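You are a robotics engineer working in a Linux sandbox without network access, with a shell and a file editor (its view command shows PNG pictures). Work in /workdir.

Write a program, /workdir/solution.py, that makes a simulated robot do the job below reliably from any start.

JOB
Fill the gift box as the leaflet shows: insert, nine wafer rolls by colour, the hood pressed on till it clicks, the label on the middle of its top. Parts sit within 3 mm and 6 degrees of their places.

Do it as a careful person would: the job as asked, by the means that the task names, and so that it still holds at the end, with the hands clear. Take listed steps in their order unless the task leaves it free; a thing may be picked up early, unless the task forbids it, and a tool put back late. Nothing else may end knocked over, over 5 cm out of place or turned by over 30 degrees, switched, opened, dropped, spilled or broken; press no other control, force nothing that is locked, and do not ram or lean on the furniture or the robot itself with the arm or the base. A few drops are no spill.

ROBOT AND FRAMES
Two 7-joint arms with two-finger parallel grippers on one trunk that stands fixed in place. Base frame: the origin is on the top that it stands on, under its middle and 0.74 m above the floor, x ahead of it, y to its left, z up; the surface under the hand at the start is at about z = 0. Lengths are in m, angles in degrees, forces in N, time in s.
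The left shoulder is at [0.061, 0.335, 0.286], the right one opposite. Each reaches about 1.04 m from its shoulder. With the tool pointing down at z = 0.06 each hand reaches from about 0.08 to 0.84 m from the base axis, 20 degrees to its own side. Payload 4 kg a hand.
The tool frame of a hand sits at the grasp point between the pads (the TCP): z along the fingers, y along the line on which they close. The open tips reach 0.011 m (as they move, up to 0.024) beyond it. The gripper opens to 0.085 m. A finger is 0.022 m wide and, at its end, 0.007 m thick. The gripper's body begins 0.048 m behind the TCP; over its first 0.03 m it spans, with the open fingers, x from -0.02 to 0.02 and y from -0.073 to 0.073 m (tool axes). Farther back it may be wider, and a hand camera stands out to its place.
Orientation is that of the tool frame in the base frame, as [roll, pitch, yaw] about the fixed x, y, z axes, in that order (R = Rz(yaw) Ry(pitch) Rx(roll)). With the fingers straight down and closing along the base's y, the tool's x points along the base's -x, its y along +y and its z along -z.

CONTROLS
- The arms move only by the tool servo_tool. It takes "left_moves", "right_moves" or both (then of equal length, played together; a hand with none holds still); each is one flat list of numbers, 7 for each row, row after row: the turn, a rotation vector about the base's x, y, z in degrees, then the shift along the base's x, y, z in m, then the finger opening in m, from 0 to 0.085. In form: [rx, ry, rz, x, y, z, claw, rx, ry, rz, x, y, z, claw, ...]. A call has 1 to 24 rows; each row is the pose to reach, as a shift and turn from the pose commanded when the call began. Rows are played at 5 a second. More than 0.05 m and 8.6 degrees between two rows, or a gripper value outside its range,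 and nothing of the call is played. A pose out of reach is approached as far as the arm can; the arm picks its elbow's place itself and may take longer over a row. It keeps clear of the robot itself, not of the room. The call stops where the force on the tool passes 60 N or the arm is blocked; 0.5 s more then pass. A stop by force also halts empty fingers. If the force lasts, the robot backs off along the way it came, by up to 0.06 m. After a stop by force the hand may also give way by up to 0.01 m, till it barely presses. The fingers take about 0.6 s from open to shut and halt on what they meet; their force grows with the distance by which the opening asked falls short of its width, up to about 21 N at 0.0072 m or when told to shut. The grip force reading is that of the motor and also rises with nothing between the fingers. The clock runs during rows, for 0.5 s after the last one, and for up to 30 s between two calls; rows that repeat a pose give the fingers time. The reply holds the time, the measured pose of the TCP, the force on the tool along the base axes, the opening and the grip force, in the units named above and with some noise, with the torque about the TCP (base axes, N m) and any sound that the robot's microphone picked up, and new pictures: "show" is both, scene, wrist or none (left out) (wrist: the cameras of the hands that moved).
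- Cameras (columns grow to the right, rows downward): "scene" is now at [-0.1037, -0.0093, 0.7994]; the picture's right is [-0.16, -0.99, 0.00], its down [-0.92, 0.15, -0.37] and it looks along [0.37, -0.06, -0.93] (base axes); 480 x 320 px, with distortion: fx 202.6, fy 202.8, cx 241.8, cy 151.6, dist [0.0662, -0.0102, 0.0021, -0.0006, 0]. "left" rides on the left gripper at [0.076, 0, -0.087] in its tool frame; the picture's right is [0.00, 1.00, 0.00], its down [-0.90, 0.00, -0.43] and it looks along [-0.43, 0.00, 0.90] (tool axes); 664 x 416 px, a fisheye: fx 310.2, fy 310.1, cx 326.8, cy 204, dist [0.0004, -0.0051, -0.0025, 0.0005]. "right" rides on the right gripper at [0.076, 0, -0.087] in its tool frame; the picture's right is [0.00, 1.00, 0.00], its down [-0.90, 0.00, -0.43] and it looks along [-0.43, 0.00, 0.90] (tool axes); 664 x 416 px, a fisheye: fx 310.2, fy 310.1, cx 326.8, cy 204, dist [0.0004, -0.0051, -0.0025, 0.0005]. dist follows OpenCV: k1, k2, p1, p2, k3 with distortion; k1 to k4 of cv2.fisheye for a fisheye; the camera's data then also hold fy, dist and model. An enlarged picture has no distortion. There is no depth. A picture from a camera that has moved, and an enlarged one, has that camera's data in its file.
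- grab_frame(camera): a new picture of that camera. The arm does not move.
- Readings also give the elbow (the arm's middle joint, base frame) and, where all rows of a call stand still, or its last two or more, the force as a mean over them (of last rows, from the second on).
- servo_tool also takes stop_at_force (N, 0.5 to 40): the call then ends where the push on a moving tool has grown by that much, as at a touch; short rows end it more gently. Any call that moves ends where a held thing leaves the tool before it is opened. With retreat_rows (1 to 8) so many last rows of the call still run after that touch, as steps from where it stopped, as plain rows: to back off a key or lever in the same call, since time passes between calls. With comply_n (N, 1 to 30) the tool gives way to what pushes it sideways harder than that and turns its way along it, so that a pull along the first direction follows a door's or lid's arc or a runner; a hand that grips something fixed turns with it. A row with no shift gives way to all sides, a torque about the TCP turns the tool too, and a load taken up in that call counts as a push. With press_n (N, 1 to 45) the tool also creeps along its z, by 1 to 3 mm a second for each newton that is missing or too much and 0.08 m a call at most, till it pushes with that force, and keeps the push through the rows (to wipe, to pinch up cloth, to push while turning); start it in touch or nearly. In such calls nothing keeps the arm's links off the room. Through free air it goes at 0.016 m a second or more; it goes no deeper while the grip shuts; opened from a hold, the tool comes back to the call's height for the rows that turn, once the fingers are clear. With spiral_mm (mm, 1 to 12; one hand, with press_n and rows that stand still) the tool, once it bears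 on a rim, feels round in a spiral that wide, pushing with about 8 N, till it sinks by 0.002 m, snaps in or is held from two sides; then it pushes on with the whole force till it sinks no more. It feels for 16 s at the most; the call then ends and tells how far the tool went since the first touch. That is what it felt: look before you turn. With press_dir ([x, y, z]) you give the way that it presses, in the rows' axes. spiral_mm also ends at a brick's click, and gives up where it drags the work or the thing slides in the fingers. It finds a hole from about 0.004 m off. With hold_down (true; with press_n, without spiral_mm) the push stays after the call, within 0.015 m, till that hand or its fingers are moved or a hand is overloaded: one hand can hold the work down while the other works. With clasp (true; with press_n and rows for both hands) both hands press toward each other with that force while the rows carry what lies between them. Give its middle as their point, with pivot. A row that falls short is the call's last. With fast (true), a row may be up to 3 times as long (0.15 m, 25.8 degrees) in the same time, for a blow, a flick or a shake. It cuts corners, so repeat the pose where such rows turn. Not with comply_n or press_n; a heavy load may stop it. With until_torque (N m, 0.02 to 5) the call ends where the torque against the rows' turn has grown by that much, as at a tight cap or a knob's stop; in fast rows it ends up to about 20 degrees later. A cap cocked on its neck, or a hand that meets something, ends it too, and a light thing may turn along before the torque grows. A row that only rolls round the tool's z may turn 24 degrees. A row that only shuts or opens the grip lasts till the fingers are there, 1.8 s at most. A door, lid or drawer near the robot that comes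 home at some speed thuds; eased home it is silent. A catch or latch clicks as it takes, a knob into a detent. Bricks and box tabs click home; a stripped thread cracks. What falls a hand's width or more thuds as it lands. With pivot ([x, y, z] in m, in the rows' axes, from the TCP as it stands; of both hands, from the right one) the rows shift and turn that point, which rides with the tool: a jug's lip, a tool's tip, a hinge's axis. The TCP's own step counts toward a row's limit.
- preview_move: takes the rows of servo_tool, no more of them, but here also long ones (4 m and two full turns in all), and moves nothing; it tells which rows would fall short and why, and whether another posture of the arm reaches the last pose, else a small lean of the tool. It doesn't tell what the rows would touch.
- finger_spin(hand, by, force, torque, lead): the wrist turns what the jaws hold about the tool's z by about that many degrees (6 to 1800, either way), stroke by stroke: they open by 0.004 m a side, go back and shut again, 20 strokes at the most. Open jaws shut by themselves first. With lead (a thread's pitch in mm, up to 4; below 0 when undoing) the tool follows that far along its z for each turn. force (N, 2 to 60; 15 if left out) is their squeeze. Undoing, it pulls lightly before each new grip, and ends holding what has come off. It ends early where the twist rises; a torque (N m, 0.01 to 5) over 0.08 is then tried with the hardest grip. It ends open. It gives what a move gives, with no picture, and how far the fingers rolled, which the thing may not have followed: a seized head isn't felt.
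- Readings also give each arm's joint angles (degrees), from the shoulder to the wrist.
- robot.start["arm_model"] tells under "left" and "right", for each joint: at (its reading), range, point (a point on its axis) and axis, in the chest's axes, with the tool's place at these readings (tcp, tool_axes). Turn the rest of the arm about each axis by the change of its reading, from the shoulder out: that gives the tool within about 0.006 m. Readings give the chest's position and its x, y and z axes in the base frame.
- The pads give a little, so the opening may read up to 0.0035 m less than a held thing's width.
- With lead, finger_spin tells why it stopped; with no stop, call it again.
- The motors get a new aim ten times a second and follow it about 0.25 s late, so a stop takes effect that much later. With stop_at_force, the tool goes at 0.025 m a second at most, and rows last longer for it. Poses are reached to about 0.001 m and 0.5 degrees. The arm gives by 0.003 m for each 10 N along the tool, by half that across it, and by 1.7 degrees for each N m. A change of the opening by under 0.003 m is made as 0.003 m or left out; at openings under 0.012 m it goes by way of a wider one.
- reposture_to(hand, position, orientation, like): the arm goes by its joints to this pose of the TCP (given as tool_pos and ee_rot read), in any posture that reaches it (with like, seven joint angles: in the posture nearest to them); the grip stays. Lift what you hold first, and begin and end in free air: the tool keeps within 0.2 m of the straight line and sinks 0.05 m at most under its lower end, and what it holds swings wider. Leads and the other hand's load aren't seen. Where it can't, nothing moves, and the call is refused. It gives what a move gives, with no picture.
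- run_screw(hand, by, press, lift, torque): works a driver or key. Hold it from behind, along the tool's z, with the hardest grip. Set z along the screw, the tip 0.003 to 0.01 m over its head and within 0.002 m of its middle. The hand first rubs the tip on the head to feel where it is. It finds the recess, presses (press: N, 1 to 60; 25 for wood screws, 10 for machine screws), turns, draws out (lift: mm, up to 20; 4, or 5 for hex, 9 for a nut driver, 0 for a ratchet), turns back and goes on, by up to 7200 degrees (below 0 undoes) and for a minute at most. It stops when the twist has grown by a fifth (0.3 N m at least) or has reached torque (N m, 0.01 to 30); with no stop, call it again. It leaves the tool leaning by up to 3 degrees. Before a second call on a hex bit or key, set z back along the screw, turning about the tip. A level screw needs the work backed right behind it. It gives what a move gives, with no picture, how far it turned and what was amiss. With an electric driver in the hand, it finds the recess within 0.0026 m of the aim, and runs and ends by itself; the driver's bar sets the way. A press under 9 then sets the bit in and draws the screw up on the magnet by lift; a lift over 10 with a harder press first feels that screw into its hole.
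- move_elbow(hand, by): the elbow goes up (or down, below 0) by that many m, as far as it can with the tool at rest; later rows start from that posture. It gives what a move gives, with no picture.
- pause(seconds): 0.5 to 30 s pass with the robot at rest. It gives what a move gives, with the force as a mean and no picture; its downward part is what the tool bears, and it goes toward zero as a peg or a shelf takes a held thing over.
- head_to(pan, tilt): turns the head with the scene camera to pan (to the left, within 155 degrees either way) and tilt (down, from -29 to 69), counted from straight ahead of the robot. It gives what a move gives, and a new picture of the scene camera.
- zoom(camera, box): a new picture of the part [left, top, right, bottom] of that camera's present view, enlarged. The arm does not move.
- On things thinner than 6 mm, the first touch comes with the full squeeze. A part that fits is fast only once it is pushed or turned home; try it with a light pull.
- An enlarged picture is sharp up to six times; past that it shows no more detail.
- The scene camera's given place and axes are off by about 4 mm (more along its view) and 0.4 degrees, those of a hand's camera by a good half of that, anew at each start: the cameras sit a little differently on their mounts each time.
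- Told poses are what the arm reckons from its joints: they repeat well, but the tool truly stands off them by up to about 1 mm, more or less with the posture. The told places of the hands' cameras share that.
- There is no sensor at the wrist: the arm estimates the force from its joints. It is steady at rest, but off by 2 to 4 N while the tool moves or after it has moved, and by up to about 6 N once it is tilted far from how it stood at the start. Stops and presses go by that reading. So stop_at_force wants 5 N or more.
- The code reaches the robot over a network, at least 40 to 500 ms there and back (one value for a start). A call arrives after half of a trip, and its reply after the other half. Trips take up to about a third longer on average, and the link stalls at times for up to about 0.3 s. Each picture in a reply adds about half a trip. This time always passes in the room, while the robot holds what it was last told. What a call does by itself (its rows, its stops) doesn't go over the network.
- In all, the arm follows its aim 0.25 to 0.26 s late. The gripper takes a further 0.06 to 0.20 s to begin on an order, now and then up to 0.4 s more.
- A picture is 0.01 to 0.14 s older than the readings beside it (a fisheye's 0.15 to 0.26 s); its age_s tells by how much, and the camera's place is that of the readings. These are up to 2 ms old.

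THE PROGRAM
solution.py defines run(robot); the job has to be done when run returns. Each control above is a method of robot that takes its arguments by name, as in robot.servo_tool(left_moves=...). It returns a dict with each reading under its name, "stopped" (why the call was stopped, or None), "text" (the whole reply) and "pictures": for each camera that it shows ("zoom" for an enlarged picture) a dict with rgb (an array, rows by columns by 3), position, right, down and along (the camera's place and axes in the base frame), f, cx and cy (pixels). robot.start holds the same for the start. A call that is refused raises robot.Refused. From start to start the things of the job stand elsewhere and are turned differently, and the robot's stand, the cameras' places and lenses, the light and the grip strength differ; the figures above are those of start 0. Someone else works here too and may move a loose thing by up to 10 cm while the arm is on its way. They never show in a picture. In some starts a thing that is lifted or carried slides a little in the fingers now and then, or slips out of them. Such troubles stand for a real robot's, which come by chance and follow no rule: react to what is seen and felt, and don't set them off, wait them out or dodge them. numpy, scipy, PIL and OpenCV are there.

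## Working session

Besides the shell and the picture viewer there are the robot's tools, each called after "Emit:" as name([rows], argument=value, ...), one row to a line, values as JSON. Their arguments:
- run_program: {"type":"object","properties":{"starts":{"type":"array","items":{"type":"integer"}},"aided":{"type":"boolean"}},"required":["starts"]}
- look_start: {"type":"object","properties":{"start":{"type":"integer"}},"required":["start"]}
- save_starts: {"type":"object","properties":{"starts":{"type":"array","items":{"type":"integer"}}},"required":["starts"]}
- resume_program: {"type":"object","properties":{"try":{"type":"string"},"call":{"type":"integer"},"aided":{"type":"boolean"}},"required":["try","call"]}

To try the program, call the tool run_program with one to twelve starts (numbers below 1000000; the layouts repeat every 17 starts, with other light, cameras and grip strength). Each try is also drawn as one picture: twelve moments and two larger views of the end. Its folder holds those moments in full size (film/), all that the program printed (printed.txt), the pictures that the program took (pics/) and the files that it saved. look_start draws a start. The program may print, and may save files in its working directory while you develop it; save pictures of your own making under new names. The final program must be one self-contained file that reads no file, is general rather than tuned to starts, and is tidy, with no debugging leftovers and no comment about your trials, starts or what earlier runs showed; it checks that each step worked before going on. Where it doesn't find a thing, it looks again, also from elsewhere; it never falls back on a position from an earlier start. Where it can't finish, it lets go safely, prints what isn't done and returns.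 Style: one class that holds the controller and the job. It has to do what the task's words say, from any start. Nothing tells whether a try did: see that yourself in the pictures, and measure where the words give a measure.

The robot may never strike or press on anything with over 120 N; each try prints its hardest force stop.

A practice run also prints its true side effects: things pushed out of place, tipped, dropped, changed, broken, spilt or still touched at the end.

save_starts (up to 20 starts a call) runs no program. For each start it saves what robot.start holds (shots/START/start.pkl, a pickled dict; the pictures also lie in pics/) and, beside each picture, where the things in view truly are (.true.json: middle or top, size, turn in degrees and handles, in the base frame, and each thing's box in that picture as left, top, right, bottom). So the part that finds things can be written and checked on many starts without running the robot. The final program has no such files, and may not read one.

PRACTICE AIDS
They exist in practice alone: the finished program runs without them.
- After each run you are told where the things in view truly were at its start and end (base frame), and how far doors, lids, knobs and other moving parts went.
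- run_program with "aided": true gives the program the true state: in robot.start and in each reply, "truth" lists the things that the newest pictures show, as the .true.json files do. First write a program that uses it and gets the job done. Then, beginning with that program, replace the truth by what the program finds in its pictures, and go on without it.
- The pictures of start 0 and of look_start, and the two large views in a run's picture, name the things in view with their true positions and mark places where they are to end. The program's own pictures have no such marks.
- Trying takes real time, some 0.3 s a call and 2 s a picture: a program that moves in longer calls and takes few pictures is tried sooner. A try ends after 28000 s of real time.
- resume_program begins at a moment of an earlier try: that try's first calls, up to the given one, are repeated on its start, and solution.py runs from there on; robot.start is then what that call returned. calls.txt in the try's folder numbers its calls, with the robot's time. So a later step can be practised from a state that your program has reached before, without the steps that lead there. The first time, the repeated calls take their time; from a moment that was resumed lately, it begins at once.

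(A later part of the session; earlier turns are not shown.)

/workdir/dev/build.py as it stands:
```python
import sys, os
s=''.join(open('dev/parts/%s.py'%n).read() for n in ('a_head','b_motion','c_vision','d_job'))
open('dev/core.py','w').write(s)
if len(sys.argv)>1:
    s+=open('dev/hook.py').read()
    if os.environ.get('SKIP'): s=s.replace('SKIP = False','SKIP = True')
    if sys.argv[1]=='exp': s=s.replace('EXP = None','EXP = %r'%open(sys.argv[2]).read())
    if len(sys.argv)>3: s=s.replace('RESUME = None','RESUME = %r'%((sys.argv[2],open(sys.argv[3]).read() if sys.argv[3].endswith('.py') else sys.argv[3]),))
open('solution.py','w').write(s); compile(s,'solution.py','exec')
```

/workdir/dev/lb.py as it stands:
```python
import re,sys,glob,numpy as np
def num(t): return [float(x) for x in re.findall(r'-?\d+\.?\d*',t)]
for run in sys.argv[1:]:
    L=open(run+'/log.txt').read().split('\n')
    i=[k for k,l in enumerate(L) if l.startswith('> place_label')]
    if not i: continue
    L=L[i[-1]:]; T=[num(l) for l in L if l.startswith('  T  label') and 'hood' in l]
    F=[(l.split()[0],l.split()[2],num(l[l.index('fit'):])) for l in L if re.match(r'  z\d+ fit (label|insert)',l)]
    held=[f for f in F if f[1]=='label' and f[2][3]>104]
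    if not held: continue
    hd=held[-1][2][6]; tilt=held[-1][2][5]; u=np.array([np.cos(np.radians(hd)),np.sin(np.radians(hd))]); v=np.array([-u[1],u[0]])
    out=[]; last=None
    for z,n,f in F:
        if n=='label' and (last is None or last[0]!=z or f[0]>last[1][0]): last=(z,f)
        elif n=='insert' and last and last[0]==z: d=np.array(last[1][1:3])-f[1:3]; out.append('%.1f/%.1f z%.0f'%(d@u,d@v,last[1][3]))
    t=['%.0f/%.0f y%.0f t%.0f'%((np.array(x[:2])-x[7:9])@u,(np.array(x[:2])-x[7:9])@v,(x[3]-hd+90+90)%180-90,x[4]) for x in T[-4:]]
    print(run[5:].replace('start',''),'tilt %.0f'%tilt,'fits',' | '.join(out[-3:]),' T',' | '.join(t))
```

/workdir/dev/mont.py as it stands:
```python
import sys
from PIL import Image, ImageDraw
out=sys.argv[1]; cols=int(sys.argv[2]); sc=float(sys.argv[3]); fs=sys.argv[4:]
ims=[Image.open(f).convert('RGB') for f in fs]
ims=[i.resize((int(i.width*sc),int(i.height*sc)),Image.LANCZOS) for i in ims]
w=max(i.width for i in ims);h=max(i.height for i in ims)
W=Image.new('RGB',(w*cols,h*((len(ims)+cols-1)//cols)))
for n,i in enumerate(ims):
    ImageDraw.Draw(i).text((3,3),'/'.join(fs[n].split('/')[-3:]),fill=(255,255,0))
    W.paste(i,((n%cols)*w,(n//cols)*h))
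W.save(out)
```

Emit:
run_program(starts=[2000,2001,2002,2003,2004,2005,2006,2007,2008,2009,2010,2011])

```text
start 2000: the program ran to its end; ended at 826 s after 399 calls; force stops 0; side effects: none; picture: runs/053_start2000/film.png
truly, at the start (base frame, m): gift box base middle [0.272, 0.004, 0.01], turned 122.0 degrees; holed insert middle [0.213, 0.228, 0.015], turned 81.0 degrees; pink wafer roll middle [0.215, -0.168, 0.048], turned -90.0 degrees; pink wafer roll middle [0.215, -0.22, 0.048], turned -90.0 degrees; pink wafer roll middle [0.215, -0.272, 0.048], turned -90.0 degrees; pink wafer roll middle [0.265, -0.168, 0.048], turned -90.0 degrees; chocolate wafer roll middle [0.265, -0.22, 0.048], turned -90.0 degrees; chocolate wafer roll middle [0.265, -0.272, 0.048], turned -90.0 degrees; green wafer roll middle [0.315, -0.168, 0.048], turned -90.0 degrees; green wafer roll middle [0.315, -0.22, 0.048], turned -90.0 degrees; green wafer roll middle [0.315, -0.272, 0.048], turned -90.0 degrees; gift label middle [0.381, 0.076, 0.046], turned -105.0 degrees; clear hood middle [0.338, 0.246, 0.043], turned -98.0 degrees; leaflet middle [0.573, 0.01, 0.133], turned -94.0 degrees; label block middle [0.406, 0.069, 0.023], turned -105.0 degrees; roll rack middle [0.265, -0.22, 0.015], turned -90.0 degrees
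truly, at the end (base frame, m): gift box base middle [0.275, 0.005, 0.01], turned 122.0 degrees; holed insert middle [0.275, 0.005, 0.019], turned 122.0 degrees; pink wafer roll middle [0.321, -0.043, 0.047], turned -102.0 degrees; pink wafer roll middle [0.251, 0.066, 0.047], turned -88.0 degrees; pink wafer roll middle [0.257, 0.012, 0.047], turned 92.0 degrees; pink wafer roll middle [0.274, -0.015, 0.047], turned -73.0 degrees; chocolate wafer roll middle [0.269, 0.039, 0.047], turned -58.0 degrees; chocolate wafer roll middle [0.303, -0.015, 0.047], turned -74.0 degrees; green wafer roll middle [0.24, 0.038, 0.047], turned -58.0 degrees; green wafer roll middle [0.286, 0.012, 0.047], turned -58.0 degrees; green wafer roll middle [0.291, -0.043, 0.047], turned -41.0 degrees; gift label middle [0.276, 0.004, 0.096], turned 140.0 degrees; clear hood middle [0.275, 0.005, 0.053], turned -58.0 degrees; tea towel middle [0.224, 0.57, 0.023], its own corners [[0.286, 0.671, 0.034], [0.172, 0.653, 0.001], [0.217, 0.522, 0.058], [0.32, 0.506, 0.005]], 26% lying open; roll rack middle [0.265, -0.22, 0.015], turned -90.0 degrees
The gift box is filled, shut and labelled.

start 2001: the program ran to its end; ended at 747 s after 390 calls; force stops 0; side effects: none; picture: runs/053_start2001/film.png
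truly, at the start (base frame, m): gift box base middle [0.241, 0.054, 0.01], turned 10.0 degrees; holed insert middle [0.18, 0.302, 0.015], turned -87.0 degrees; pink wafer roll middle [0.215, -0.068, 0.048], turned -90.0 degrees; pink wafer roll middle [0.215, -0.12, 0.048], turned -90.0 degrees; pink wafer roll middle [0.215, -0.172, 0.048], turned -90.0 degrees; pink wafer roll middle [0.265, -0.068, 0.048], turned -90.0 degrees; chocolate wafer roll middle [0.265, -0.12, 0.048], turned -90.0 degrees; chocolate wafer roll middle [0.265, -0.172, 0.048], turned -90.0 degrees; green wafer roll middle [0.315, -0.068, 0.048], turned -90.0 degrees; green wafer roll middle [0.315, -0.12, 0.048], turned -90.0 degrees; green wafer roll middle [0.315, -0.172, 0.048], turned -90.0 degrees; gift label middle [0.387, 0.157, 0.046], turned -103.0 degrees; clear hood middle [0.334, 0.293, 0.043], turned -36.0 degrees; leaflet middle [0.585, 0.195, 0.133], turned -88.0 degrees; label block middle [0.412, 0.151, 0.023], turned -103.0 degrees; roll rack middle [0.265, -0.12, 0.015], turned -90.0 degrees
truly, at the end (base frame, m): gift box base middle [0.246, 0.055, 0.01], turned 10.0 degrees; holed insert middle [0.246, 0.055, 0.019], turned 10.0 degrees; pink wafer roll middle [0.186, 0.033, 0.047], turned -80.0 degrees; pink wafer roll middle [0.228, 0.064, 0.047], turned -79.0 degrees; pink wafer roll middle [0.311, 0.054, 0.047], turned -65.0 degrees; pink wafer roll middle [0.26, 0.07, 0.047], turned -80.0 degrees; chocolate wafer roll middle [0.217, 0.037, 0.047], turned -65.0 degrees; chocolate wafer roll middle [0.28, 0.048, 0.047], turned -64.0 degrees; green wafer roll middle [0.197, 0.059, 0.047], turned -65.0 degrees; green wafer roll middle [0.248, 0.042, 0.047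], turned -64.0 degrees; green wafer roll middle [0.292, 0.075, 0.047], turned -64.0 degrees; gift label middle [0.246, 0.055, 0.096], turned 165.0 degrees; clear hood middle [0.246, 0.055, 0.053], turned 10.0 degrees; tea towel middle [0.224, 0.67, 0.023], its own corners [[0.286, 0.771, 0.034], [0.172, 0.753, 0.001], [0.217, 0.622, 0.058], [0.32, 0.606, 0.005]], 26% lying open; roll rack middle [0.265, -0.12, 0.015], turned -90.0 degrees
The gift box is filled, shut and labelled.

start 2002: the program ran to its end; ended at 825 s after 417 calls; force stops 0; side effects: none; picture: runs/053_start2002/film.png
truly, at the start (base frame, m): gift box base middle [0.197, 0.014, 0.01], turned 137.0 degrees; holed insert middle [0.162, 0.322, 0.015], turned 79.0 degrees; pink wafer roll middle [0.165, -0.118, 0.048], turned -90.0 degrees; pink wafer roll middle [0.165, -0.17, 0.048], turned -90.0 degrees; pink wafer roll middle [0.165, -0.222, 0.048], turned -90.0 degrees; pink wafer roll middle [0.215, -0.118, 0.048], turned -90.0 degrees; chocolate wafer roll middle [0.215, -0.17, 0.048], turned -90.0 degrees; chocolate wafer roll middle [0.215, -0.222, 0.048], turned -90.0 degrees; green wafer roll middle [0.265, -0.118, 0.048], turned -90.0 degrees; green wafer roll middle [0.265, -0.17, 0.048], turned -90.0 degrees; green wafer roll middle [0.265, -0.222, 0.048], turned -90.0 degrees; gift label middle [0.342, 0.103, 0.046], turned -81.0 degrees; clear hood middle [0.281, 0.342, 0.043], turned 102.0 degrees; leaflet middle [0.528, 0.087, 0.133], turned -88.0 degrees; label block middle [0.367, 0.107, 0.023], turned -81.0 degrees; roll rack middle [0.215, -0.17, 0.015], turned -90.0 degrees
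truly, at the end (base frame, m): gift box base middle [0.202, 0.012, 0.01], turned 137.0 degrees; holed insert middle [0.201, 0.012, 0.019], turned -43.0 degrees; pink wafer roll middle [0.222, 0.01, 0.047], turned -87.0 degrees; pink wafer roll middle [0.24, -0.042, 0.047], turned 77.0 degrees; pink wafer roll middle [0.148, 0.047, 0.047], turned -88.0 degrees; pink wafer roll middle [0.199, 0.031, 0.047], turned -72.0 degrees; chocolate wafer roll middle [0.171, 0.024, 0.047], turned -59.0 degrees; chocolate wafer roll middle [0.217, -0.019, 0.047], turned 108.0 degrees; green wafer roll middle [0.245, -0.013, 0.047], turned -73.0 degrees; green wafer roll middle [0.193, 0.002, 0.047], turned -58.0 degrees; green wafer roll middle [0.176, 0.053, 0.047], turned -28.0 degrees; gift label middle [0.2, 0.012, 0.096], turned 142.0 degrees; clear hood middle [0.202, 0.012, 0.053], turned 137.0 degrees; tea towel middle [0.174, 0.62, 0.023], its own corners [[0.236, 0.721, 0.034], [0.122, 0.703, 0.001], [0.167, 0.572, 0.058], [0.27, 0.556, 0.005]], 26% lying open; roll rack middle [0.215, -0.17, 0.015], turned -90.0 degrees
The gift box is filled, shut and labelled.

start 2003: the program ran to its end; ended at 604 s after 343 calls; force stops 0; side effects: none; picture: runs/053_start2003/film.png
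truly, at the start (base frame, m): gift box base middle [0.32, 0.041, 0.01], turned -10.0 degrees; holed insert middle [0.243, 0.205, 0.015], turned -96.0 degrees; pink wafer roll middle [0.261, -0.17, 0.048], turned -89.0 degrees; pink wafer roll middle [0.262, -0.222, 0.048], turned -89.0 degrees; pink wafer roll middle [0.262, -0.274, 0.048], turned -89.0 degrees; pink wafer roll middle [0.311, -0.169, 0.048], turned -89.0 degrees; chocolate wafer roll middle [0.312, -0.221, 0.048], turned -89.0 degrees; chocolate wafer roll middle [0.312, -0.273, 0.048], turned -89.0 degrees; green wafer roll middle [0.361, -0.169, 0.048], turned -89.0 degrees; green wafer roll middle [0.362, -0.221, 0.048], turned -89.0 degrees; green wafer roll middle [0.362, -0.273, 0.048], turned -89.0 degrees; gift label middle [0.433, 0.047, 0.046], turned -91.0 degrees; clear hood middle [0.356, 0.249, 0.043], turned -93.0 degrees; leaflet middle [0.608, -0.006, 0.133], turned -91.0 degrees; label block middle [0.459, 0.046, 0.023], turned -91.0 degrees; roll rack middle [0.312, -0.221, 0.015], turned -89.0 degrees
truly, at the end (base frame, m): gift box base middle [0.321, 0.04, 0.01], turned -10.0 degrees; holed insert middle [0.321, 0.04, 0.019], turned -10.0 degrees; pink wafer roll middle [0.307, 0.054, 0.047], turned -68.0 degrees; pink wafer roll middle [0.382, 0.017, 0.047], turned -69.0 degrees; pink wafer roll middle [0.255, 0.038, 0.047], turned -55.0 degrees; pink wafer roll middle [0.339, 0.049, 0.047], turned -69.0 degrees; chocolate wafer roll middle [0.287, 0.033, 0.047], turned -55.0 degrees; chocolate wafer roll middle [0.35, 0.022, 0.047], turned -55.0 degrees; green wafer roll middle [0.37, 0.043, 0.047], turned -69.0 degrees; green wafer roll middle [0.319, 0.027, 0.047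], turned -55.0 degrees; green wafer roll middle [0.276, 0.06, 0.047], turned -39.0 degrees; gift label middle [0.433, 0.047, 0.046], turned -91.0 degrees; clear hood middle [0.262, 0.292, 0.03], turned -165.0 degrees; tea towel middle [0.274, 0.569, 0.023], its own corners [[0.337, 0.671, 0.034], [0.222, 0.653, 0.001], [0.267, 0.522, 0.058], [0.371, 0.506, 0.005]], 26% lying open; roll rack middle [0.312, -0.221, 0.015], turned -89.0 degrees
Trouble: the left arm was stopped: stopped (left hand): the held thing left the tool; the commanded pose is now the measured one.
Trouble: the hood is not where it was.
Trouble: the hood is not where it was.
Trouble: the hood is not where it was.
Trouble: the hood is not where it was.
Not done: hood, pressing the hood, label, pressing the label, label on the middle

start 2004: the program ran to its end; ended at 840 s after 442 calls; force stops 0; side effects: none; picture: runs/053_start2004/film.png
truly, at the start (base frame, m): gift box base middle [0.237, 0.052, 0.01], turned 152.0 degrees; holed insert middle [0.188, 0.314, 0.015], turned 65.0 degrees; pink wafer roll middle [0.215, -0.118, 0.048], turned -90.0 degrees; pink wafer roll middle [0.215, -0.17, 0.048], turned -90.0 degrees; pink wafer roll middle [0.215, -0.222, 0.048], turned -90.0 degrees; pink wafer roll middle [0.265, -0.118, 0.048], turned -90.0 degrees; chocolate wafer roll middle [0.265, -0.17, 0.048], turned -90.0 degrees; chocolate wafer roll middle [0.265, -0.222, 0.048], turned -90.0 degrees; green wafer roll middle [0.315, -0.118, 0.048], turned -90.0 degrees; green wafer roll middle [0.315, -0.17, 0.048], turned -90.0 degrees; green wafer roll middle [0.315, -0.222, 0.048], turned -90.0 degrees; gift label middle [0.375, 0.086, 0.046], turned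 -91.0 degrees; clear hood middle [0.33, 0.282, 0.043], turned -93.0 degrees; leaflet middle [0.572, -0.021, 0.133], turned -86.0 degrees; label block middle [0.401, 0.086, 0.023], turned -91.0 degrees; roll rack middle [0.265, -0.17, 0.015], turned -90.0 degrees
truly, at the end (base frame, m): gift box base middle [0.237, 0.053, 0.01], turned 152.0 degrees; holed insert middle [0.237, 0.054, 0.019], turned 151.0 degrees; pink wafer roll middle [0.299, 0.032, 0.047], turned -89.0 degrees; pink wafer roll middle [0.246, 0.035, 0.047], turned -74.0 degrees; pink wafer roll middle [0.217, 0.05, 0.047], turned 106.0 degrees; pink wafer roll middle [0.187, 0.095, 0.047], turned -58.0 degrees; chocolate wafer roll middle [0.216, 0.08, 0.047], turned -59.0 degrees; chocolate wafer roll middle [0.272, 0.049, 0.047], turned -59.0 degrees; green wafer roll middle [0.244, 0.065, 0.047], turned -59.0 degrees; green wafer roll middle [0.19, 0.066, 0.047], turned 30.0 degrees; green wafer roll middle [0.274, 0.021, 0.047], turned -59.0 degrees; gift label middle [0.237, 0.054, 0.096], turned 146.0 degrees; clear hood middle [0.237, 0.053, 0.053], turned -28.0 degrees; tea towel middle [0.224, 0.62, 0.023], its own corners [[0.286, 0.721, 0.034], [0.172, 0.703, 0.001], [0.217, 0.572, 0.058], [0.32, 0.556, 0.005]], 26% lying open; roll rack middle [0.265, -0.17, 0.015], turned -90.0 degrees
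Trouble: the green roll does not come out of the rack.
The gift box is filled, shut and labelled.

start 2005: the program ran to its end; ended at 881 s after 488 calls; force stops 0; side effects: none; picture: runs/053_start2005/film.png
truly, at the start (base frame, m): gift box base middle [0.287, -0.141, 0.01], turned -175.0 degrees; holed insert middle [0.267, 0.055, 0.015], turned 150.0 degrees; pink wafer roll middle [0.265, -0.268, 0.048], turned -90.0 degrees; pink wafer roll middle [0.265, -0.32, 0.048], turned -90.0 degrees; pink wafer roll middle [0.265, -0.372, 0.048], turned -90.0 degrees; pink wafer roll middle [0.315, -0.268, 0.048], turned -90.0 degrees; chocolate wafer roll middle [0.315, -0.32, 0.048], turned -90.0 degrees; chocolate wafer roll middle [0.315, -0.372, 0.048], turned -90.0 degrees; green wafer roll middle [0.365, -0.268, 0.048], turned -90.0 degrees; green wafer roll middle [0.365, -0.32, 0.048], turned -90.0 degrees; green wafer roll middle [0.365, -0.372, 0.048], turned -90.0 degrees; gift label middle [0.405, 0.02, 0.046], turned -123.0 degrees; clear hood middle [0.362, 0.189, 0.043], turned 171.0 degrees; label block middle [0.427, 0.006, 0.023], turned -123.0 degrees; leaflet middle [0.643, -0.189, 0.133], turned -90.0 degrees; roll rack middle [0.315, -0.32, 0.015], turned -90.0 degrees
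truly, at the end (base frame, m): gift box base middle [0.293, -0.142, 0.01], turned -176.0 degrees; holed insert middle [0.293, -0.142, 0.019], turned 4.0 degrees; pink wafer roll middle [0.276, -0.13, 0.047], turned -26.0 degrees; pink wafer roll middle [0.308, -0.128, 0.047], turned -12.0 degrees; pink wafer roll middle [0.23, -0.159, 0.047], turned -26.0 degrees; pink wafer roll middle [0.357, -0.15, 0.047], turned -71.0 degrees; chocolate wafer roll middle [0.326, -0.152, 0.047], turned -55.0 degrees; chocolate wafer roll middle [0.262, -0.157, 0.047], turned -41.0 degrees; green wafer roll middle [0.245, -0.133, 0.047], turned -56.0 degrees; green wafer roll middle [0.341, -0.126, 0.047], turned -56.0 degrees; green wafer roll middle [0.294, -0.154, 0.047], turned -42.0 degrees; gift label middle [0.29, -0.14, 0.096], turned -172.0 degrees; clear hood middle [0.293, -0.142, 0.053], turned -176.0 degrees; tea towel middle [0.274, 0.47, 0.023], its own corners [[0.336, 0.571, 0.034], [0.222, 0.553, 0.001], [0.267, 0.422, 0.058], [0.37, 0.406, 0.005]], 26% lying open; roll rack middle [0.315, -0.32, 0.015], turned -90.0 degrees; leaflet middle [0.643, -0.189, 0.133], turned -90.0 degrees
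Trouble: the label lies 3.4 mm off the middle of the hood.
Trouble: the label lies 4.2 mm off the middle of the hood.
Trouble: the label lies 4.2 mm off the middle of the hood.
Trouble: the label lies 3.7 mm off the middle of the hood.
Trouble: the label lies 3.2 mm off the middle of the hood.
Not done: label on the middle

start 2006: the program ran to its end; ended at 756 s after 390 calls; force stops 0; side effects: none; picture: runs/053_start2006/film.png
truly, at the start (base frame, m): gift box base middle [0.246, -0.003, 0.01], turned 116.0 degrees; holed insert middle [0.193, 0.294, 0.015], turned -115.0 degrees; pink wafer roll middle [0.215, -0.168, 0.048], turned -90.0 degrees; pink wafer roll middle [0.215, -0.22, 0.048], turned -90.0 degrees; pink wafer roll middle [0.215, -0.272, 0.048], turned -90.0 degrees; pink wafer roll middle [0.265, -0.168, 0.048], turned -90.0 degrees; chocolate wafer roll middle [0.265, -0.22, 0.048], turned -90.0 degrees; chocolate wafer roll middle [0.265, -0.272, 0.048], turned -90.0 degrees; green wafer roll middle [0.315, -0.168, 0.048], turned -90.0 degrees; green wafer roll middle [0.315, -0.22, 0.048], turned -90.0 degrees; green wafer roll middle [0.315, -0.272, 0.048], turned -90.0 degrees; gift label middle [0.385, 0.103, 0.046], turned -104.0 degrees; clear hood middle [0.309, 0.214, 0.043], turned -93.0 degrees; leaflet middle [0.58, -0.001, 0.133], turned -88.0 degrees; roll rack middle [0.265, -0.22, 0.015], turned -90.0 degrees; label block middle [0.41, 0.097, 0.023], turned -104.0 degrees
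truly, at the end (base frame, m): gift box base middle [0.247, 0.0, 0.01], turned 116.0 degrees; holed insert middle [0.247, 0.0, 0.019], turned -64.0 degrees; pink wafer roll middle [0.265, -0.009, 0.047], turned -109.0 degrees; pink wafer roll middle [0.251, 0.02, 0.047], turned -95.0 degrees; pink wafer roll middle [0.209, 0.053, 0.047], turned 86.0 degrees; pink wafer roll middle [0.263, -0.063, 0.047], turned -80.0 degrees; chocolate wafer roll middle [0.223, 0.024, 0.047], turned -49.0 degrees; chocolate wafer roll middle [0.249, -0.034, 0.047], turned -49.0 degrees; green wafer roll middle [0.236, -0.005, 0.047], turned -65.0 degrees; green wafer roll middle [0.237, 0.049, 0.047], turned -49.0 degrees; green wafer roll middle [0.279, -0.038, 0.047], turned -49.0 degrees; gift label middle [0.247, -0.001, 0.096], turned 148.0 degrees; clear hood middle [0.247, 0.0, 0.053], turned 116.0 degrees; tea towel middle [0.224, 0.57, 0.023], its own corners [[0.286, 0.671, 0.034], [0.172, 0.653, 0.001], [0.217, 0.522, 0.058], [0.32, 0.506, 0.005]], 26% lying open; roll rack middle [0.265, -0.22, 0.015], turned -90.0 degrees
The gift box is filled, shut and labelled.

start 2007: the program ran to its end; ended at 797 s after 384 calls; force stops 0; side effects: none; picture: runs/053_start2007/film.png
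truly, at the start (base frame, m): gift box base middle [0.293, -0.139, 0.01], turned 40.0 degrees; holed insert middle [0.23, 0.103, 0.015], turned -94.0 degrees; pink wafer roll middle [0.265, -0.268, 0.048], turned -90.0 degrees; pink wafer roll middle [0.265, -0.32, 0.048], turned -90.0 degrees; pink wafer roll middle [0.265, -0.372, 0.048], turned -90.0 degrees; pink wafer roll middle [0.315, -0.268, 0.048], turned -90.0 degrees; chocolate wafer roll middle [0.315, -0.32, 0.048], turned -90.0 degrees; chocolate wafer roll middle [0.315, -0.372, 0.048], turned -90.0 degrees; green wafer roll middle [0.365, -0.268, 0.048], turned -90.0 degrees; green wafer roll middle [0.365, -0.32, 0.048], turned -90.0 degrees; green wafer roll middle [0.365, -0.372, 0.048], turned -90.0 degrees; gift label middle [0.42, -0.031, 0.046], turned -89.0 degrees; clear hood middle [0.376, 0.118, 0.043], turned -70.0 degrees; label block middle [0.446, -0.031, 0.023], turned -89.0 degrees; leaflet middle [0.632, -0.024, 0.133], turned -90.0 degrees; roll rack middle [0.315, -0.32, 0.015], turned -90.0 degrees
truly, at the end (base frame, m): gift box base middle [0.294, -0.139, 0.01], turned 40.0 degrees; holed insert middle [0.294, -0.14, 0.019], turned -140.0 degrees; pink wafer roll middle [0.289, -0.159, 0.047], turned -155.0 degrees; pink wafer roll middle [0.335, -0.089, 0.047], turned 26.0 degrees; pink wafer roll middle [0.237, -0.172, 0.047], turned 41.0 degrees; pink wafer roll middle [0.314, -0.138, 0.047], turned -65.0 degrees; chocolate wafer roll middle [0.311, -0.109, 0.047], turned -50.0 degrees; chocolate wafer roll middle [0.263, -0.151, 0.047], turned -35.0 degrees; green wafer roll middle [0.339, -0.118, 0.047], turned -66.0 degrees; green wafer roll middle [0.286,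 -0.13, 0.047], turned -49.0 degrees; green wafer roll middle [0.266, -0.18, 0.047], turned -50.0 degrees; gift label middle [0.293, -0.139, 0.096], turned 44.0 degrees; clear hood middle [0.294, -0.139, 0.053], turned 40.0 degrees; tea towel middle [0.274, 0.47, 0.023], its own corners [[0.336, 0.571, 0.034], [0.222, 0.553, 0.001], [0.267, 0.422, 0.058], [0.37, 0.406, 0.005]], 26% lying open; roll rack middle [0.315, -0.32, 0.015], turned -90.0 degrees
The gift box is filled, shut and labelled.

start 2008: the program ran to its end; ended at 862 s after 405 calls; force stops 0; side effects: none; picture: runs/053_start2008/film.png
truly, at the start (base frame, m): gift box base middle [0.245, 0.01, 0.01], turned -46.0 degrees; holed insert middle [0.216, 0.294, 0.015], turned -84.0 degrees; pink wafer roll middle [0.215, -0.168, 0.048], turned -90.0 degrees; pink wafer roll middle [0.215, -0.22, 0.048], turned -90.0 degrees; pink wafer roll middle [0.215, -0.272, 0.048], turned -90.0 degrees; pink wafer roll middle [0.265, -0.168, 0.048], turned -90.0 degrees; chocolate wafer roll middle [0.265, -0.22, 0.048], turned -90.0 degrees; chocolate wafer roll middle [0.265, -0.272, 0.048], turned -90.0 degrees; green wafer roll middle [0.315, -0.168, 0.048], turned -90.0 degrees; green wafer roll middle [0.315, -0.22, 0.048], turned -90.0 degrees; green wafer roll middle [0.315, -0.272, 0.048], turned -90.0 degrees; gift label middle [0.362, 0.056, 0.046], turned -67.0 degrees; clear hood middle [0.298, 0.275, 0.043], turned -93.0 degrees; label block middle [0.386, 0.066, 0.023], turned -67.0 degrees; leaflet middle [0.59, -0.071, 0.133], turned -90.0 degrees; roll rack middle [0.265, -0.22, 0.015], turned -90.0 degrees
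truly, at the end (base frame, m): gift box base middle [0.25, 0.008, 0.01], turned -47.0 degrees; holed insert middle [0.25, 0.008, 0.019], turned -47.0 degrees; pink wafer roll middle [0.27, 0.005, 0.047], turned -91.0 degrees; pink wafer roll middle [0.248, 0.028, 0.047], turned -76.0 degrees; pink wafer roll middle [0.285, -0.047, 0.047], turned 103.0 degrees; pink wafer roll middle [0.197, 0.046, 0.047], turned -62.0 degrees; chocolate wafer roll middle [0.219, 0.023, 0.047], turned -47.0 degrees; chocolate wafer roll middle [0.262, -0.024, 0.047], turned 118.0 degrees; green wafer roll middle [0.227, 0.052, 0.047], turned -61.0 degrees; green wafer roll middle [0.291, -0.018, 0.047], turned -64.0 degrees; green wafer roll middle [0.242, 0.0, 0.047], turned -32.0 degrees; gift label middle [0.25, 0.008, 0.096], turned 133.0 degrees; clear hood middle [0.25, 0.008, 0.053], turned -47.0 degrees; tea towel middle [0.224, 0.57, 0.023], its own corners [[0.286, 0.671, 0.034], [0.172, 0.653, 0.001], [0.217, 0.522, 0.058], [0.32, 0.506, 0.005]], 26% lying open; roll rack middle [0.265, -0.22, 0.015], turned -90.0 degrees
The gift box is filled, shut and labelled.

start 2009: the program ran to its end; ended at 733 s after 397 calls; force stops 0; side effects: none; picture: runs/053_start2009/film.png
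truly, at the start (base frame, m): gift box base middle [0.212, -0.076, 0.01], turned -91.0 degrees; holed insert middle [0.136, 0.199, 0.015], turned -96.0 degrees; pink wafer roll middle [0.165, -0.218, 0.048], turned -90.0 degrees; pink wafer roll middle [0.165, -0.27, 0.048], turned -90.0 degrees; pink wafer roll middle [0.165, -0.322, 0.048], turned -90.0 degrees; pink wafer roll middle [0.215, -0.218, 0.048], turned -90.0 degrees; chocolate wafer roll middle [0.215, -0.27, 0.048], turned -90.0 degrees; chocolate wafer roll middle [0.215, -0.322, 0.048], turned -90.0 degrees; green wafer roll middle [0.265, -0.218, 0.048], turned -90.0 degrees; green wafer roll middle [0.265, -0.27, 0.048], turned -90.0 degrees; green wafer roll middle [0.265, -0.322, 0.048], turned -90.0 degrees; gift label middle [0.298, 0.01, 0.046], turned -74.0 degrees; clear hood middle [0.263, 0.188, 0.043], turned -85.0 degrees; label block middle [0.323, 0.018, 0.023], turned -74.0 degrees; leaflet middle [0.521, -0.157, 0.133], turned -85.0 degrees; roll rack middle [0.215, -0.27, 0.015], turned -90.0 degrees
truly, at the end (base frame, m): gift box base middle [0.213, -0.075, 0.01], turned -91.0 degrees; holed insert middle [0.213, -0.075, 0.019], turned 89.0 degrees; pink wafer roll middle [0.224, -0.14, 0.047], turned 179.0 degrees; pink wafer roll middle [0.201, -0.091, 0.047], turned 59.0 degrees; pink wafer roll middle [0.203, -0.059, 0.047], turned -91.0 degrees; pink wafer roll middle [0.227, -0.012, 0.047], turned -122.0 degrees; chocolate wafer roll middle [0.226, -0.106, 0.047], turned -107.0 degrees; chocolate wafer roll middle [0.226, -0.043, 0.047], turned -91.0 degrees; green wafer roll middle [0.226, -0.076, 0.047], turned -61.0 degrees; green wafer roll middle [0.2, -0.124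, 0.047], turned -77.0 degrees; green wafer roll middle [0.202, -0.027, 0.047], turned -61.0 degrees; gift label middle [0.212, -0.076, 0.096], turned 141.0 degrees; clear hood middle [0.213, -0.075, 0.053], turned -91.0 degrees; tea towel middle [0.174, 0.519, 0.023], its own corners [[0.237, 0.621, 0.034], [0.122, 0.603, 0.001], [0.167, 0.472, 0.058], [0.271, 0.456, 0.005]], 26% lying open; roll rack middle [0.215, -0.27, 0.015], turned -90.0 degrees; leaflet middle [0.521, -0.157, 0.133], turned -85.0 degrees
Trouble: the insert is not where it was.
The gift box is filled, shut and labelled.

start 2010: the program ran to its end; ended at 791 s after 397 calls; force stops 0; side effects: none; picture: runs/053_start2010/film.png
truly, at the start (base frame, m): gift box base middle [0.277, -0.093, 0.01], turned 157.0 degrees; holed insert middle [0.235, 0.137, 0.015], turned -52.0 degrees; pink wafer roll middle [0.265, -0.218, 0.048], turned -90.0 degrees; pink wafer roll middle [0.265, -0.27, 0.048], turned -90.0 degrees; pink wafer roll middle [0.265, -0.322, 0.048], turned -90.0 degrees; pink wafer roll middle [0.315, -0.218, 0.048], turned -90.0 degrees; chocolate wafer roll middle [0.315, -0.27, 0.048], turned -90.0 degrees; chocolate wafer roll middle [0.315, -0.322, 0.048], turned -90.0 degrees; green wafer roll middle [0.365, -0.218, 0.048], turned -90.0 degrees; green wafer roll middle [0.365, -0.27, 0.048], turned -90.0 degrees; green wafer roll middle [0.365, -0.322, 0.048], turned -90.0 degrees; gift label middle [0.41, 0.001, 0.046], turned -75.0 degrees; clear hood middle [0.353, 0.225, 0.043], turned 88.0 degrees; leaflet middle [0.62, -0.055, 0.133], turned -86.0 degrees; label block middle [0.435, 0.008, 0.023], turned -75.0 degrees; roll rack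 middle [0.315, -0.27, 0.015], turned -90.0 degrees
truly, at the end (base frame, m): gift box base middle [0.276, -0.092, 0.01], turned 157.0 degrees; holed insert middle [0.275, -0.093, 0.019], turned -23.0 degrees; pink wafer roll middle [0.266, -0.075, 0.047], turned -67.0 degrees; pink wafer roll middle [0.329, -0.128, 0.047], turned -69.0 degrees; pink wafer roll middle [0.212, -0.078, 0.047], turned 157.0 degrees; pink wafer roll middle [0.294, -0.086, 0.047], turned -68.0 degrees; chocolate wafer roll middle [0.3, -0.116, 0.047], turned -68.0 degrees; chocolate wafer roll middle [0.241, -0.091, 0.047], turned -54.0 degrees; green wafer roll middle [0.236, -0.062, 0.047], turned -53.0 degrees; green wafer roll middle [0.324, -0.1, 0.047], turned -53.0 degrees; green wafer roll middle [0.27, -0.104, 0.047], turned -53.0 degrees; gift label middle [0.276, -0.093, 0.096], turned 152.0 degrees; clear hood middle [0.276, -0.092, 0.053], turned -23.0 degrees; tea towel middle [0.274, 0.52, 0.023], its own corners [[0.336, 0.621, 0.034], [0.222, 0.603, 0.001], [0.267, 0.472, 0.058], [0.37, 0.456, 0.005]], 26% lying open; roll rack middle [0.315, -0.27, 0.015], turned -90.0 degrees
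The gift box is filled, shut and labelled.

start 2011: the program ran to its end; ended at 795 s after 413 calls; force stops 0; side effects: none; picture: runs/053_start2011/film.png
truly, at the start (base frame, m): gift box base middle [0.265, 0.066, 0.01], turned -173.0 degrees; holed insert middle [0.194, 0.294, 0.015], turned -105.0 degrees; pink wafer roll middle [0.215, -0.068, 0.048], turned -90.0 degrees; pink wafer roll middle [0.215, -0.12, 0.048], turned -90.0 degrees; pink wafer roll middle [0.215, -0.172, 0.048], turned -90.0 degrees; pink wafer roll middle [0.265, -0.068, 0.048], turned -90.0 degrees; chocolate wafer roll middle [0.265, -0.12, 0.048], turned -90.0 degrees; chocolate wafer roll middle [0.265, -0.172, 0.048], turned -90.0 degrees; green wafer roll middle [0.315, -0.068, 0.048], turned -90.0 degrees; green wafer roll middle [0.315, -0.12, 0.048], turned -90.0 degrees; green wafer roll middle [0.315, -0.172, 0.048], turned -90.0 degrees; gift label middle [0.382, 0.156, 0.046], turned -95.0 degrees; clear hood middle [0.336, 0.305, 0.043], turned 132.0 degrees; leaflet middle [0.562, 0.037, 0.133], turned -92.0 degrees; label block middle [0.408, 0.153, 0.023], turned -95.0 degrees; roll rack middle [0.265, -0.12, 0.015], turned -90.0 degrees
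truly, at the end (base frame, m): gift box base middle [0.269, 0.065, 0.01], turned -173.0 degrees; holed insert middle [0.269, 0.064, 0.019], turned 7.0 degrees; pink wafer roll middle [0.251, 0.074, 0.047], turned -82.0 degrees; pink wafer roll middle [0.334, 0.06, 0.047], turned -83.0 degrees; pink wafer roll middle [0.206, 0.044, 0.047], turned -67.0 degrees; pink wafer roll middle [0.283, 0.078, 0.047], turned -83.0 degrees; chocolate wafer roll middle [0.239, 0.048, 0.047], turned -69.0 degrees; chocolate wafer roll middle [0.302, 0.055, 0.047], turned -67.0 degrees; green wafer roll middle [0.22, 0.07, 0.047], turned -66.0 degrees; green wafer roll middle [0.27, 0.051, 0.047], turned -68.0 degrees; green wafer roll middle [0.315, 0.083, 0.047], turned -67.0 degrees; gift label middle [0.27, 0.065, 0.096], turned 161.0 degrees; clear hood middle [0.269, 0.065, 0.053], turned -173.0 degrees; tea towel middle [0.224, 0.669, 0.023], its own corners [[0.287, 0.771, 0.034], [0.172, 0.753, 0.001], [0.217, 0.622, 0.058], [0.321, 0.606, 0.005]], 26% lying open; roll rack middle [0.265, -0.12, 0.015], turned -90.0 degrees
Trouble: the right hand did not get through: out of reach.
The gift box is filled, shut and labelled.
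```

View /workdir/runs/053_start2003/film.png

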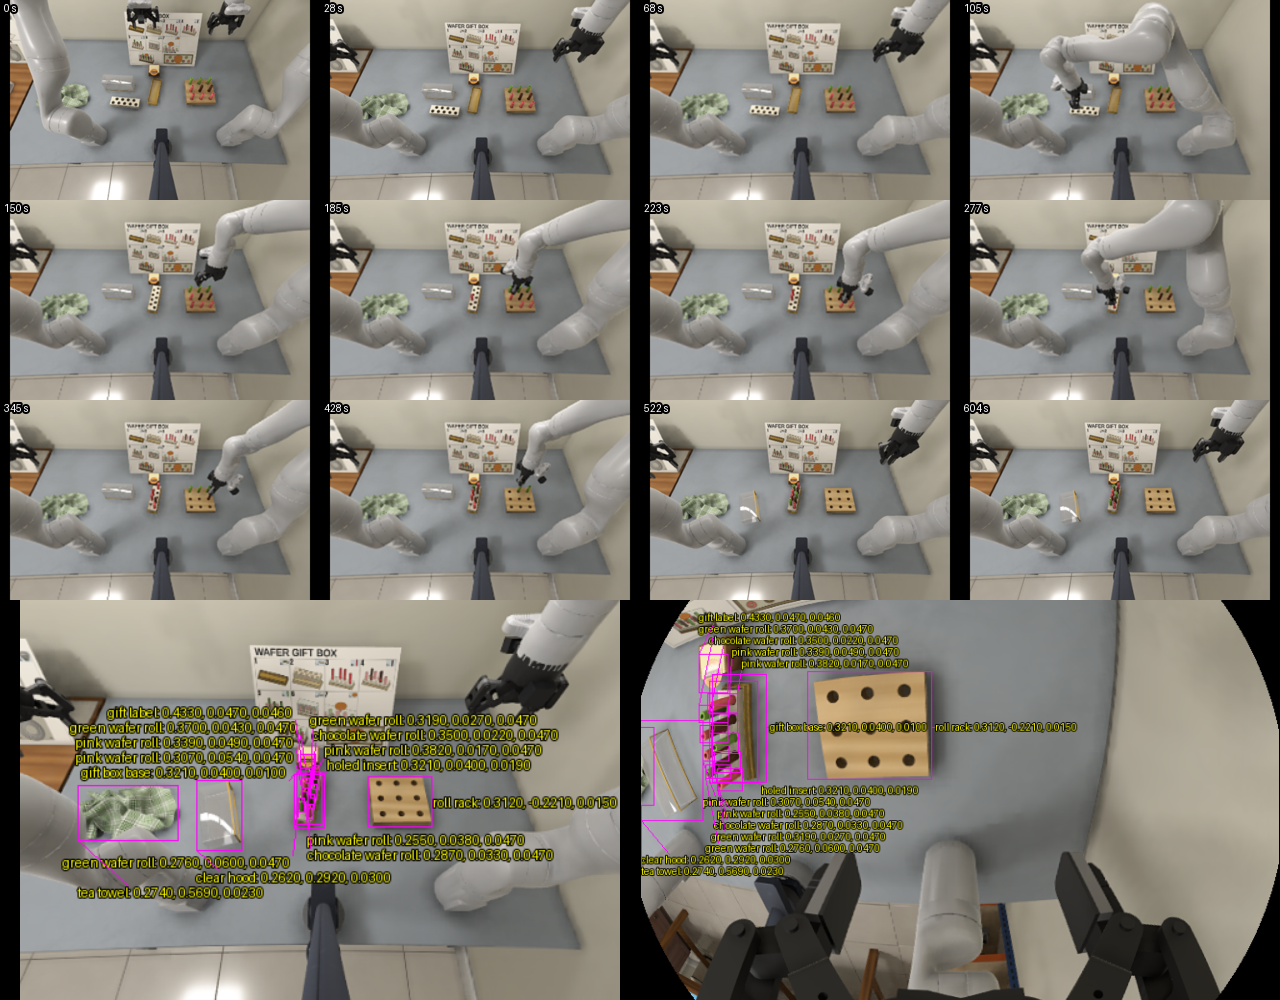

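```bash
cd /workdir; ls runs/053_start2003 runs/053_start2003/pics | head -20; sed -n 255,290p runs/053_start2003/calls.txt | cut -c1-200
```

```text
runs/053_start2003:
calls.txt
film
film.png
pics
printed.txt
solution.py

runs/053_start2003/pics:
000_left.json
000_left.png
000_right.json
000_right.png
000_scene.json
000_scene.png
012_scene.json
012_scene.png
013_zoom.json
013_zoom.png
014_zoom.json
255 465.7 s zoom
256 466.9 s servo_tool
257 468.3 s servo_tool
258 471.4 s reposture_to
259 472.7 s servo_tool
260 472.8 s zoom
261 475.1 s servo_tool
262 475.2 s zoom
263 476.9 s servo_tool
264 480.2 s servo_tool
265 480.4 s zoom
266 482.8 s servo_tool
267 484.6 s servo_tool
268 486.3 s servo_tool
269 486.4 s zoom
270 490.3 s reposture_to
271 491.5 s servo_tool
272 497.5 s reposture_to
273 498.7 s servo_tool
274 499.0 s zoom
275 500.4 s servo_tool
276 500.6 s zoom
277 502.0 s servo_tool
278 504.8 s servo_tool
279 506.7 s servo_tool
280 507.9 s servo_tool
281 509.6 s servo_tool
282 514.7 s reposture_to
283 516.5 s servo_tool
284 519.9 s reposture_to
285 521.1 s servo_tool
286 522.3 s head_to
287 522.5 s zoom
288 522.8 s zoom
289 523.0 s zoom
290 524.7 s zoom
```

```bash
cd /workdir && cp solution.py dev/clean_053.py && python dev/build.py dev
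```

```text
(no output)
```

Emit:
run_program(starts=[2003,2005], aided=true)

```text
start 2003: the program ran to its end; ended at 775 s after 397 calls; force stops 0; side effects: none; picture: runs/054_start2003/film.png
truly, at the start (base frame, m): gift box base middle [0.32, 0.041, 0.01], turned -10.0 degrees; holed insert middle [0.243, 0.205, 0.015], turned -96.0 degrees; pink wafer roll middle [0.261, -0.17, 0.048], turned -89.0 degrees; pink wafer roll middle [0.262, -0.222, 0.048], turned -89.0 degrees; pink wafer roll middle [0.262, -0.274, 0.048], turned -89.0 degrees; pink wafer roll middle [0.311, -0.169, 0.048], turned -89.0 degrees; chocolate wafer roll middle [0.312, -0.221, 0.048], turned -89.0 degrees; chocolate wafer roll middle [0.312, -0.273, 0.048], turned -89.0 degrees; green wafer roll middle [0.361, -0.169, 0.048], turned -89.0 degrees; green wafer roll middle [0.362, -0.221, 0.048], turned -89.0 degrees; green wafer roll middle [0.362, -0.273, 0.048], turned -89.0 degrees; gift label middle [0.433, 0.047, 0.046], turned -91.0 degrees; clear hood middle [0.356, 0.249, 0.043], turned -93.0 degrees; leaflet middle [0.608, -0.006, 0.133], turned -91.0 degrees; label block middle [0.459, 0.046, 0.023], turned -91.0 degrees; roll rack middle [0.312, -0.221, 0.015], turned -89.0 degrees
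truly, at the end (base frame, m): gift box base middle [0.324, 0.042, 0.01], turned -9.0 degrees; holed insert middle [0.323, 0.042, 0.019], turned -9.0 degrees; pink wafer roll middle [0.309, 0.055, 0.047], turned -64.0 degrees; pink wafer roll middle [0.384, 0.02, 0.047], turned -68.0 degrees; pink wafer roll middle [0.258, 0.04, 0.047], turned -54.0 degrees; pink wafer roll middle [0.341, 0.052, 0.047], turned -68.0 degrees; chocolate wafer roll middle [0.289, 0.034, 0.047], turned -54.0 degrees; chocolate wafer roll middle [0.353, 0.025, 0.047], turned -54.0 degrees; green wafer roll middle [0.278, 0.061, 0.047], turned -54.0 degrees; green wafer roll middle [0.321, 0.029, 0.047], turned -54.0 degrees; green wafer roll middle [0.373, 0.047, 0.047], turned -55.0 degrees; gift label middle [0.324, 0.041, 0.096], turned 170.0 degrees; clear hood middle [0.324, 0.042, 0.053], turned -9.0 degrees; tea towel middle [0.274, 0.569, 0.023], its own corners [[0.337, 0.671, 0.034], [0.222, 0.653, 0.001], [0.267, 0.522, 0.058], [0.371, 0.506, 0.005]], 26% lying open; roll rack middle [0.312, -0.221, 0.015], turned -89.0 degrees
The gift box is filled, shut and labelled.

start 2005: the program ran to its end; ended at 810 s after 435 calls; force stops 0; side effects: none; picture: runs/054_start2005/film.png
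truly, at the start (base frame, m): gift box base middle [0.287, -0.141, 0.01], turned -175.0 degrees; holed insert middle [0.267, 0.055, 0.015], turned 150.0 degrees; pink wafer roll middle [0.265, -0.268, 0.048], turned -90.0 degrees; pink wafer roll middle [0.265, -0.32, 0.048], turned -90.0 degrees; pink wafer roll middle [0.265, -0.372, 0.048], turned -90.0 degrees; pink wafer roll middle [0.315, -0.268, 0.048], turned -90.0 degrees; chocolate wafer roll middle [0.315, -0.32, 0.048], turned -90.0 degrees; chocolate wafer roll middle [0.315, -0.372, 0.048], turned -90.0 degrees; green wafer roll middle [0.365, -0.268, 0.048], turned -90.0 degrees; green wafer roll middle [0.365, -0.32, 0.048], turned -90.0 degrees; green wafer roll middle [0.365, -0.372, 0.048], turned -90.0 degrees; gift label middle [0.405, 0.02, 0.046], turned -123.0 degrees; clear hood middle [0.362, 0.189, 0.043], turned 171.0 degrees; label block middle [0.427, 0.006, 0.023], turned -123.0 degrees; leaflet middle [0.643, -0.189, 0.133], turned -90.0 degrees; roll rack middle [0.315, -0.32, 0.015], turned -90.0 degrees
truly, at the end (base frame, m): gift box base middle [0.293, -0.141, 0.01], turned -175.0 degrees; holed insert middle [0.293, -0.141, 0.019], turned 4.0 degrees; pink wafer roll middle [0.276, -0.13, 0.047], turned -25.0 degrees; pink wafer roll middle [0.308, -0.127, 0.047], turned -9.0 degrees; pink wafer roll middle [0.23, -0.158, 0.047], turned -26.0 degrees; pink wafer roll middle [0.358, -0.149, 0.047], turned -72.0 degrees; chocolate wafer roll middle [0.326, -0.15, 0.047], turned -56.0 degrees; chocolate wafer roll middle [0.262, -0.156, 0.047], turned -40.0 degrees; green wafer roll middle [0.245, -0.132, 0.047], turned -56.0 degrees; green wafer roll middle [0.34, -0.125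, 0.047], turned -56.0 degrees; green wafer roll middle [0.294, -0.153, 0.047], turned -41.0 degrees; gift label middle [0.292, -0.141, 0.096], turned 174.0 degrees; clear hood middle [0.293, -0.141, 0.053], turned -175.0 degrees; tea towel middle [0.274, 0.47, 0.023], its own corners [[0.336, 0.571, 0.034], [0.222, 0.553, 0.001], [0.267, 0.422, 0.058], [0.37, 0.406, 0.005]], 26% lying open; roll rack middle [0.315, -0.32, 0.015], turned -90.0 degrees; leaflet middle [0.643, -0.189, 0.133], turned -90.0 degrees
The gift box is filled, shut and labelled.
```

```bash
cd /workdir && awk '$1>385 && $1<450{printf "%s %s %s; ",$1,$2,substr($4,1,3)}' runs/053_start2005/calls.txt; echo; ls runs/053_start2005/pics | grep png | tail -42 | tr '\n' ' '; cat runs/053_start2005/pics/$(ls runs/053_start2005/pics | grep json | tail -1) | tr -d ' \n' | cut -c1-400; echo; python dev/lb.py runs/054_start2005 runs/054_start2003; grep -n "plan_peeling" runs/054_start2005/log.txt | cut -c1-250
```

```text
386 745.4 ser; 387 747.8 ser; 388 749.6 ser; 389 751.0 ser; 390 751.1 zoo; 391 753.1 ser; 392 754.2 ser; 393 763.0 rep; 394 764.1 ser; 395 765.6 rep; 396 766.8 ser; 397 767.1 zoo; 398 769.7 ser; 399 771.9 ser; 400 773.5 ser; 401 774.9 ser; 402 777.0 ser; 403 778.6 ser; 404 780.2 ser; 405 782.4 ser; 406 784.0 ser; 407 785.6 ser; 408 787.8 ser; 409 789.4 ser; 410 791.0 ser; 411 793.2 ser; 412 794.8 ser; 413 795.8 ser; 414 797.0 rep; 415 798.1 ser; 416 798.4 zoo; 417 799.8 ser; 418 799.8 zoo; 419 802.0 ser; 420 804.0 ser; 421 811.2 rep; 422 812.4 ser; 423 813.5 hea; 424 813.6 zoo; 425 813.8 zoo; 426 813.9 zoo; 427 815.4 zoo; 428 815.6 zoo; 429 816.8 ser; 430 819.5 rep; 431 820.7 ser; 432 820.8 zoo; 433 822.7 ser; 434 822.8 zoo; 435 825.0 ser; 436 827.0 ser; 437 829.6 rep; 438 830.9 ser; 439 831.9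 hea; 440 832.1 zoo; 441 832.2 zoo; 442 832.4 zoo; 443 833.7 zoo; 444 833.9 zoo; 445 835.1 ser; 446 837.8 rep; 447 839.0 ser; 448 839.1 zoo; 449 841.1 ser; 
346_zoom.png 353_zoom.png 355_zoom.png 364_zoom.png 424_zoom.png 427_zoom.png 439_zoom.png 446_zoom.png 466_zoom.png 468_zoom.png 473_scene.png 474_zoom.png 475_zoom.png 476_zoom.png 477_zoom.png 478_zoom.png 482_zoom.png 484_zoom.png 489_scene.png 490_zoom.png 491_zoom.png 492_zoom.png 493_zoom.png 494_zoom.png 498_zoom.png 500_zoom.png 504_scene.png 505_zoom.png 506_zoom.png 507_zoom.png 508_zoom.png 509_zoom.png 513_zoom.png 515_zoom.png 519_scene.png 520_zoom.png 521_zoom.png 522_zoom.png 523_zoom.png 524_zoom.png 528_zoom.png 530_zoom.png {"position":[0.3682,-0.1339,0.2715],"right":[0.0758,-0.9971,0.0062],"down":[-0.8999,-0.0657,0.431],"along":[-0.4294,-0.0382,-0.9023],"f":809.9,"cx":348.0,"cy":515.7,"age_s":0.183}

054_2005 tilt 20 fits 3.1/-0.4 z109 | 0.3/-0.6 z96 | 0.2/-0.8 z96  T 5/-1 y4 t24 | 0/-1 y5 t3 | 0/-1 y5 t3 | 0/-1 y5 t0
054_2003 tilt 20 fits 4.0/0.4 z109 | 0.7/0.5 z96 | 0.7/0.6 z96  T 6/1 y-1 t25 | 1/0 y-1 t2 | 2/0 y-1 t1 | 1/0 y-1 t0
602:> plan_peeling #308 []
603:< plan_peeling ['right', '[0.0 -4.0 35.8|180.0 0.0 -90.0]', '[425.6 6.2 0.0|0.0 0.0 177.2]', 90, 0.12]
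```

```bash
cd /workdir/runs/053_start2005/pics && python ../../../dev/mont.py /tmp/m.png 3 0.72 424_zoom.png 427_zoom.png 439_zoom.png 446_zoom.png 466_zoom.png 468_zoom.png; cd /workdir; awk '$1>340 && $1<392{printf "%s %s %s; ",$1,$2,substr($4,1,3)}' runs/053_start2005/calls.txt
```

```text
341 631.2 ser; 342 633.2 ser; 343 635.2 ser; 344 637.4 ser; 345 639.6 ser; 346 641.8 ser; 347 644.0 ser; 348 646.2 ser; 349 648.6 ser; 350 651.0 ser; 351 653.4 ser; 352 655.8 ser; 353 658.4 ser; 354 661.0 ser; 355 663.6 ser; 356 666.4 ser; 357 668.8 ser; 358 671.8 ser; 359 673.3 ser; 360 677.6 rep; 361 681.6 rep; 362 682.8 ser; 363 686.2 ser; 364 688.0 ser; 365 689.6 ser; 366 695.5 rep; 367 696.8 ser; 368 701.5 rep; 369 704.8 ser; 370 708.0 ser; 371 717.0 rep; 372 718.2 ser; 373 719.8 ser; 374 727.6 rep; 375 728.8 ser; 376 728.9 zoo; 377 731.1 ser; 378 733.0 ser; 379 733.0 zoo; 380 734.5 ser; 381 735.6 ser; 382 737.8 ser; 383 740.2 ser; 384 741.6 ser; 385 743.6 ser; 386 745.4 ser; 387 747.8 ser; 388 749.6 ser; 389 751.0 ser; 390 751.1 zoo; 391 753.1 ser; 
```

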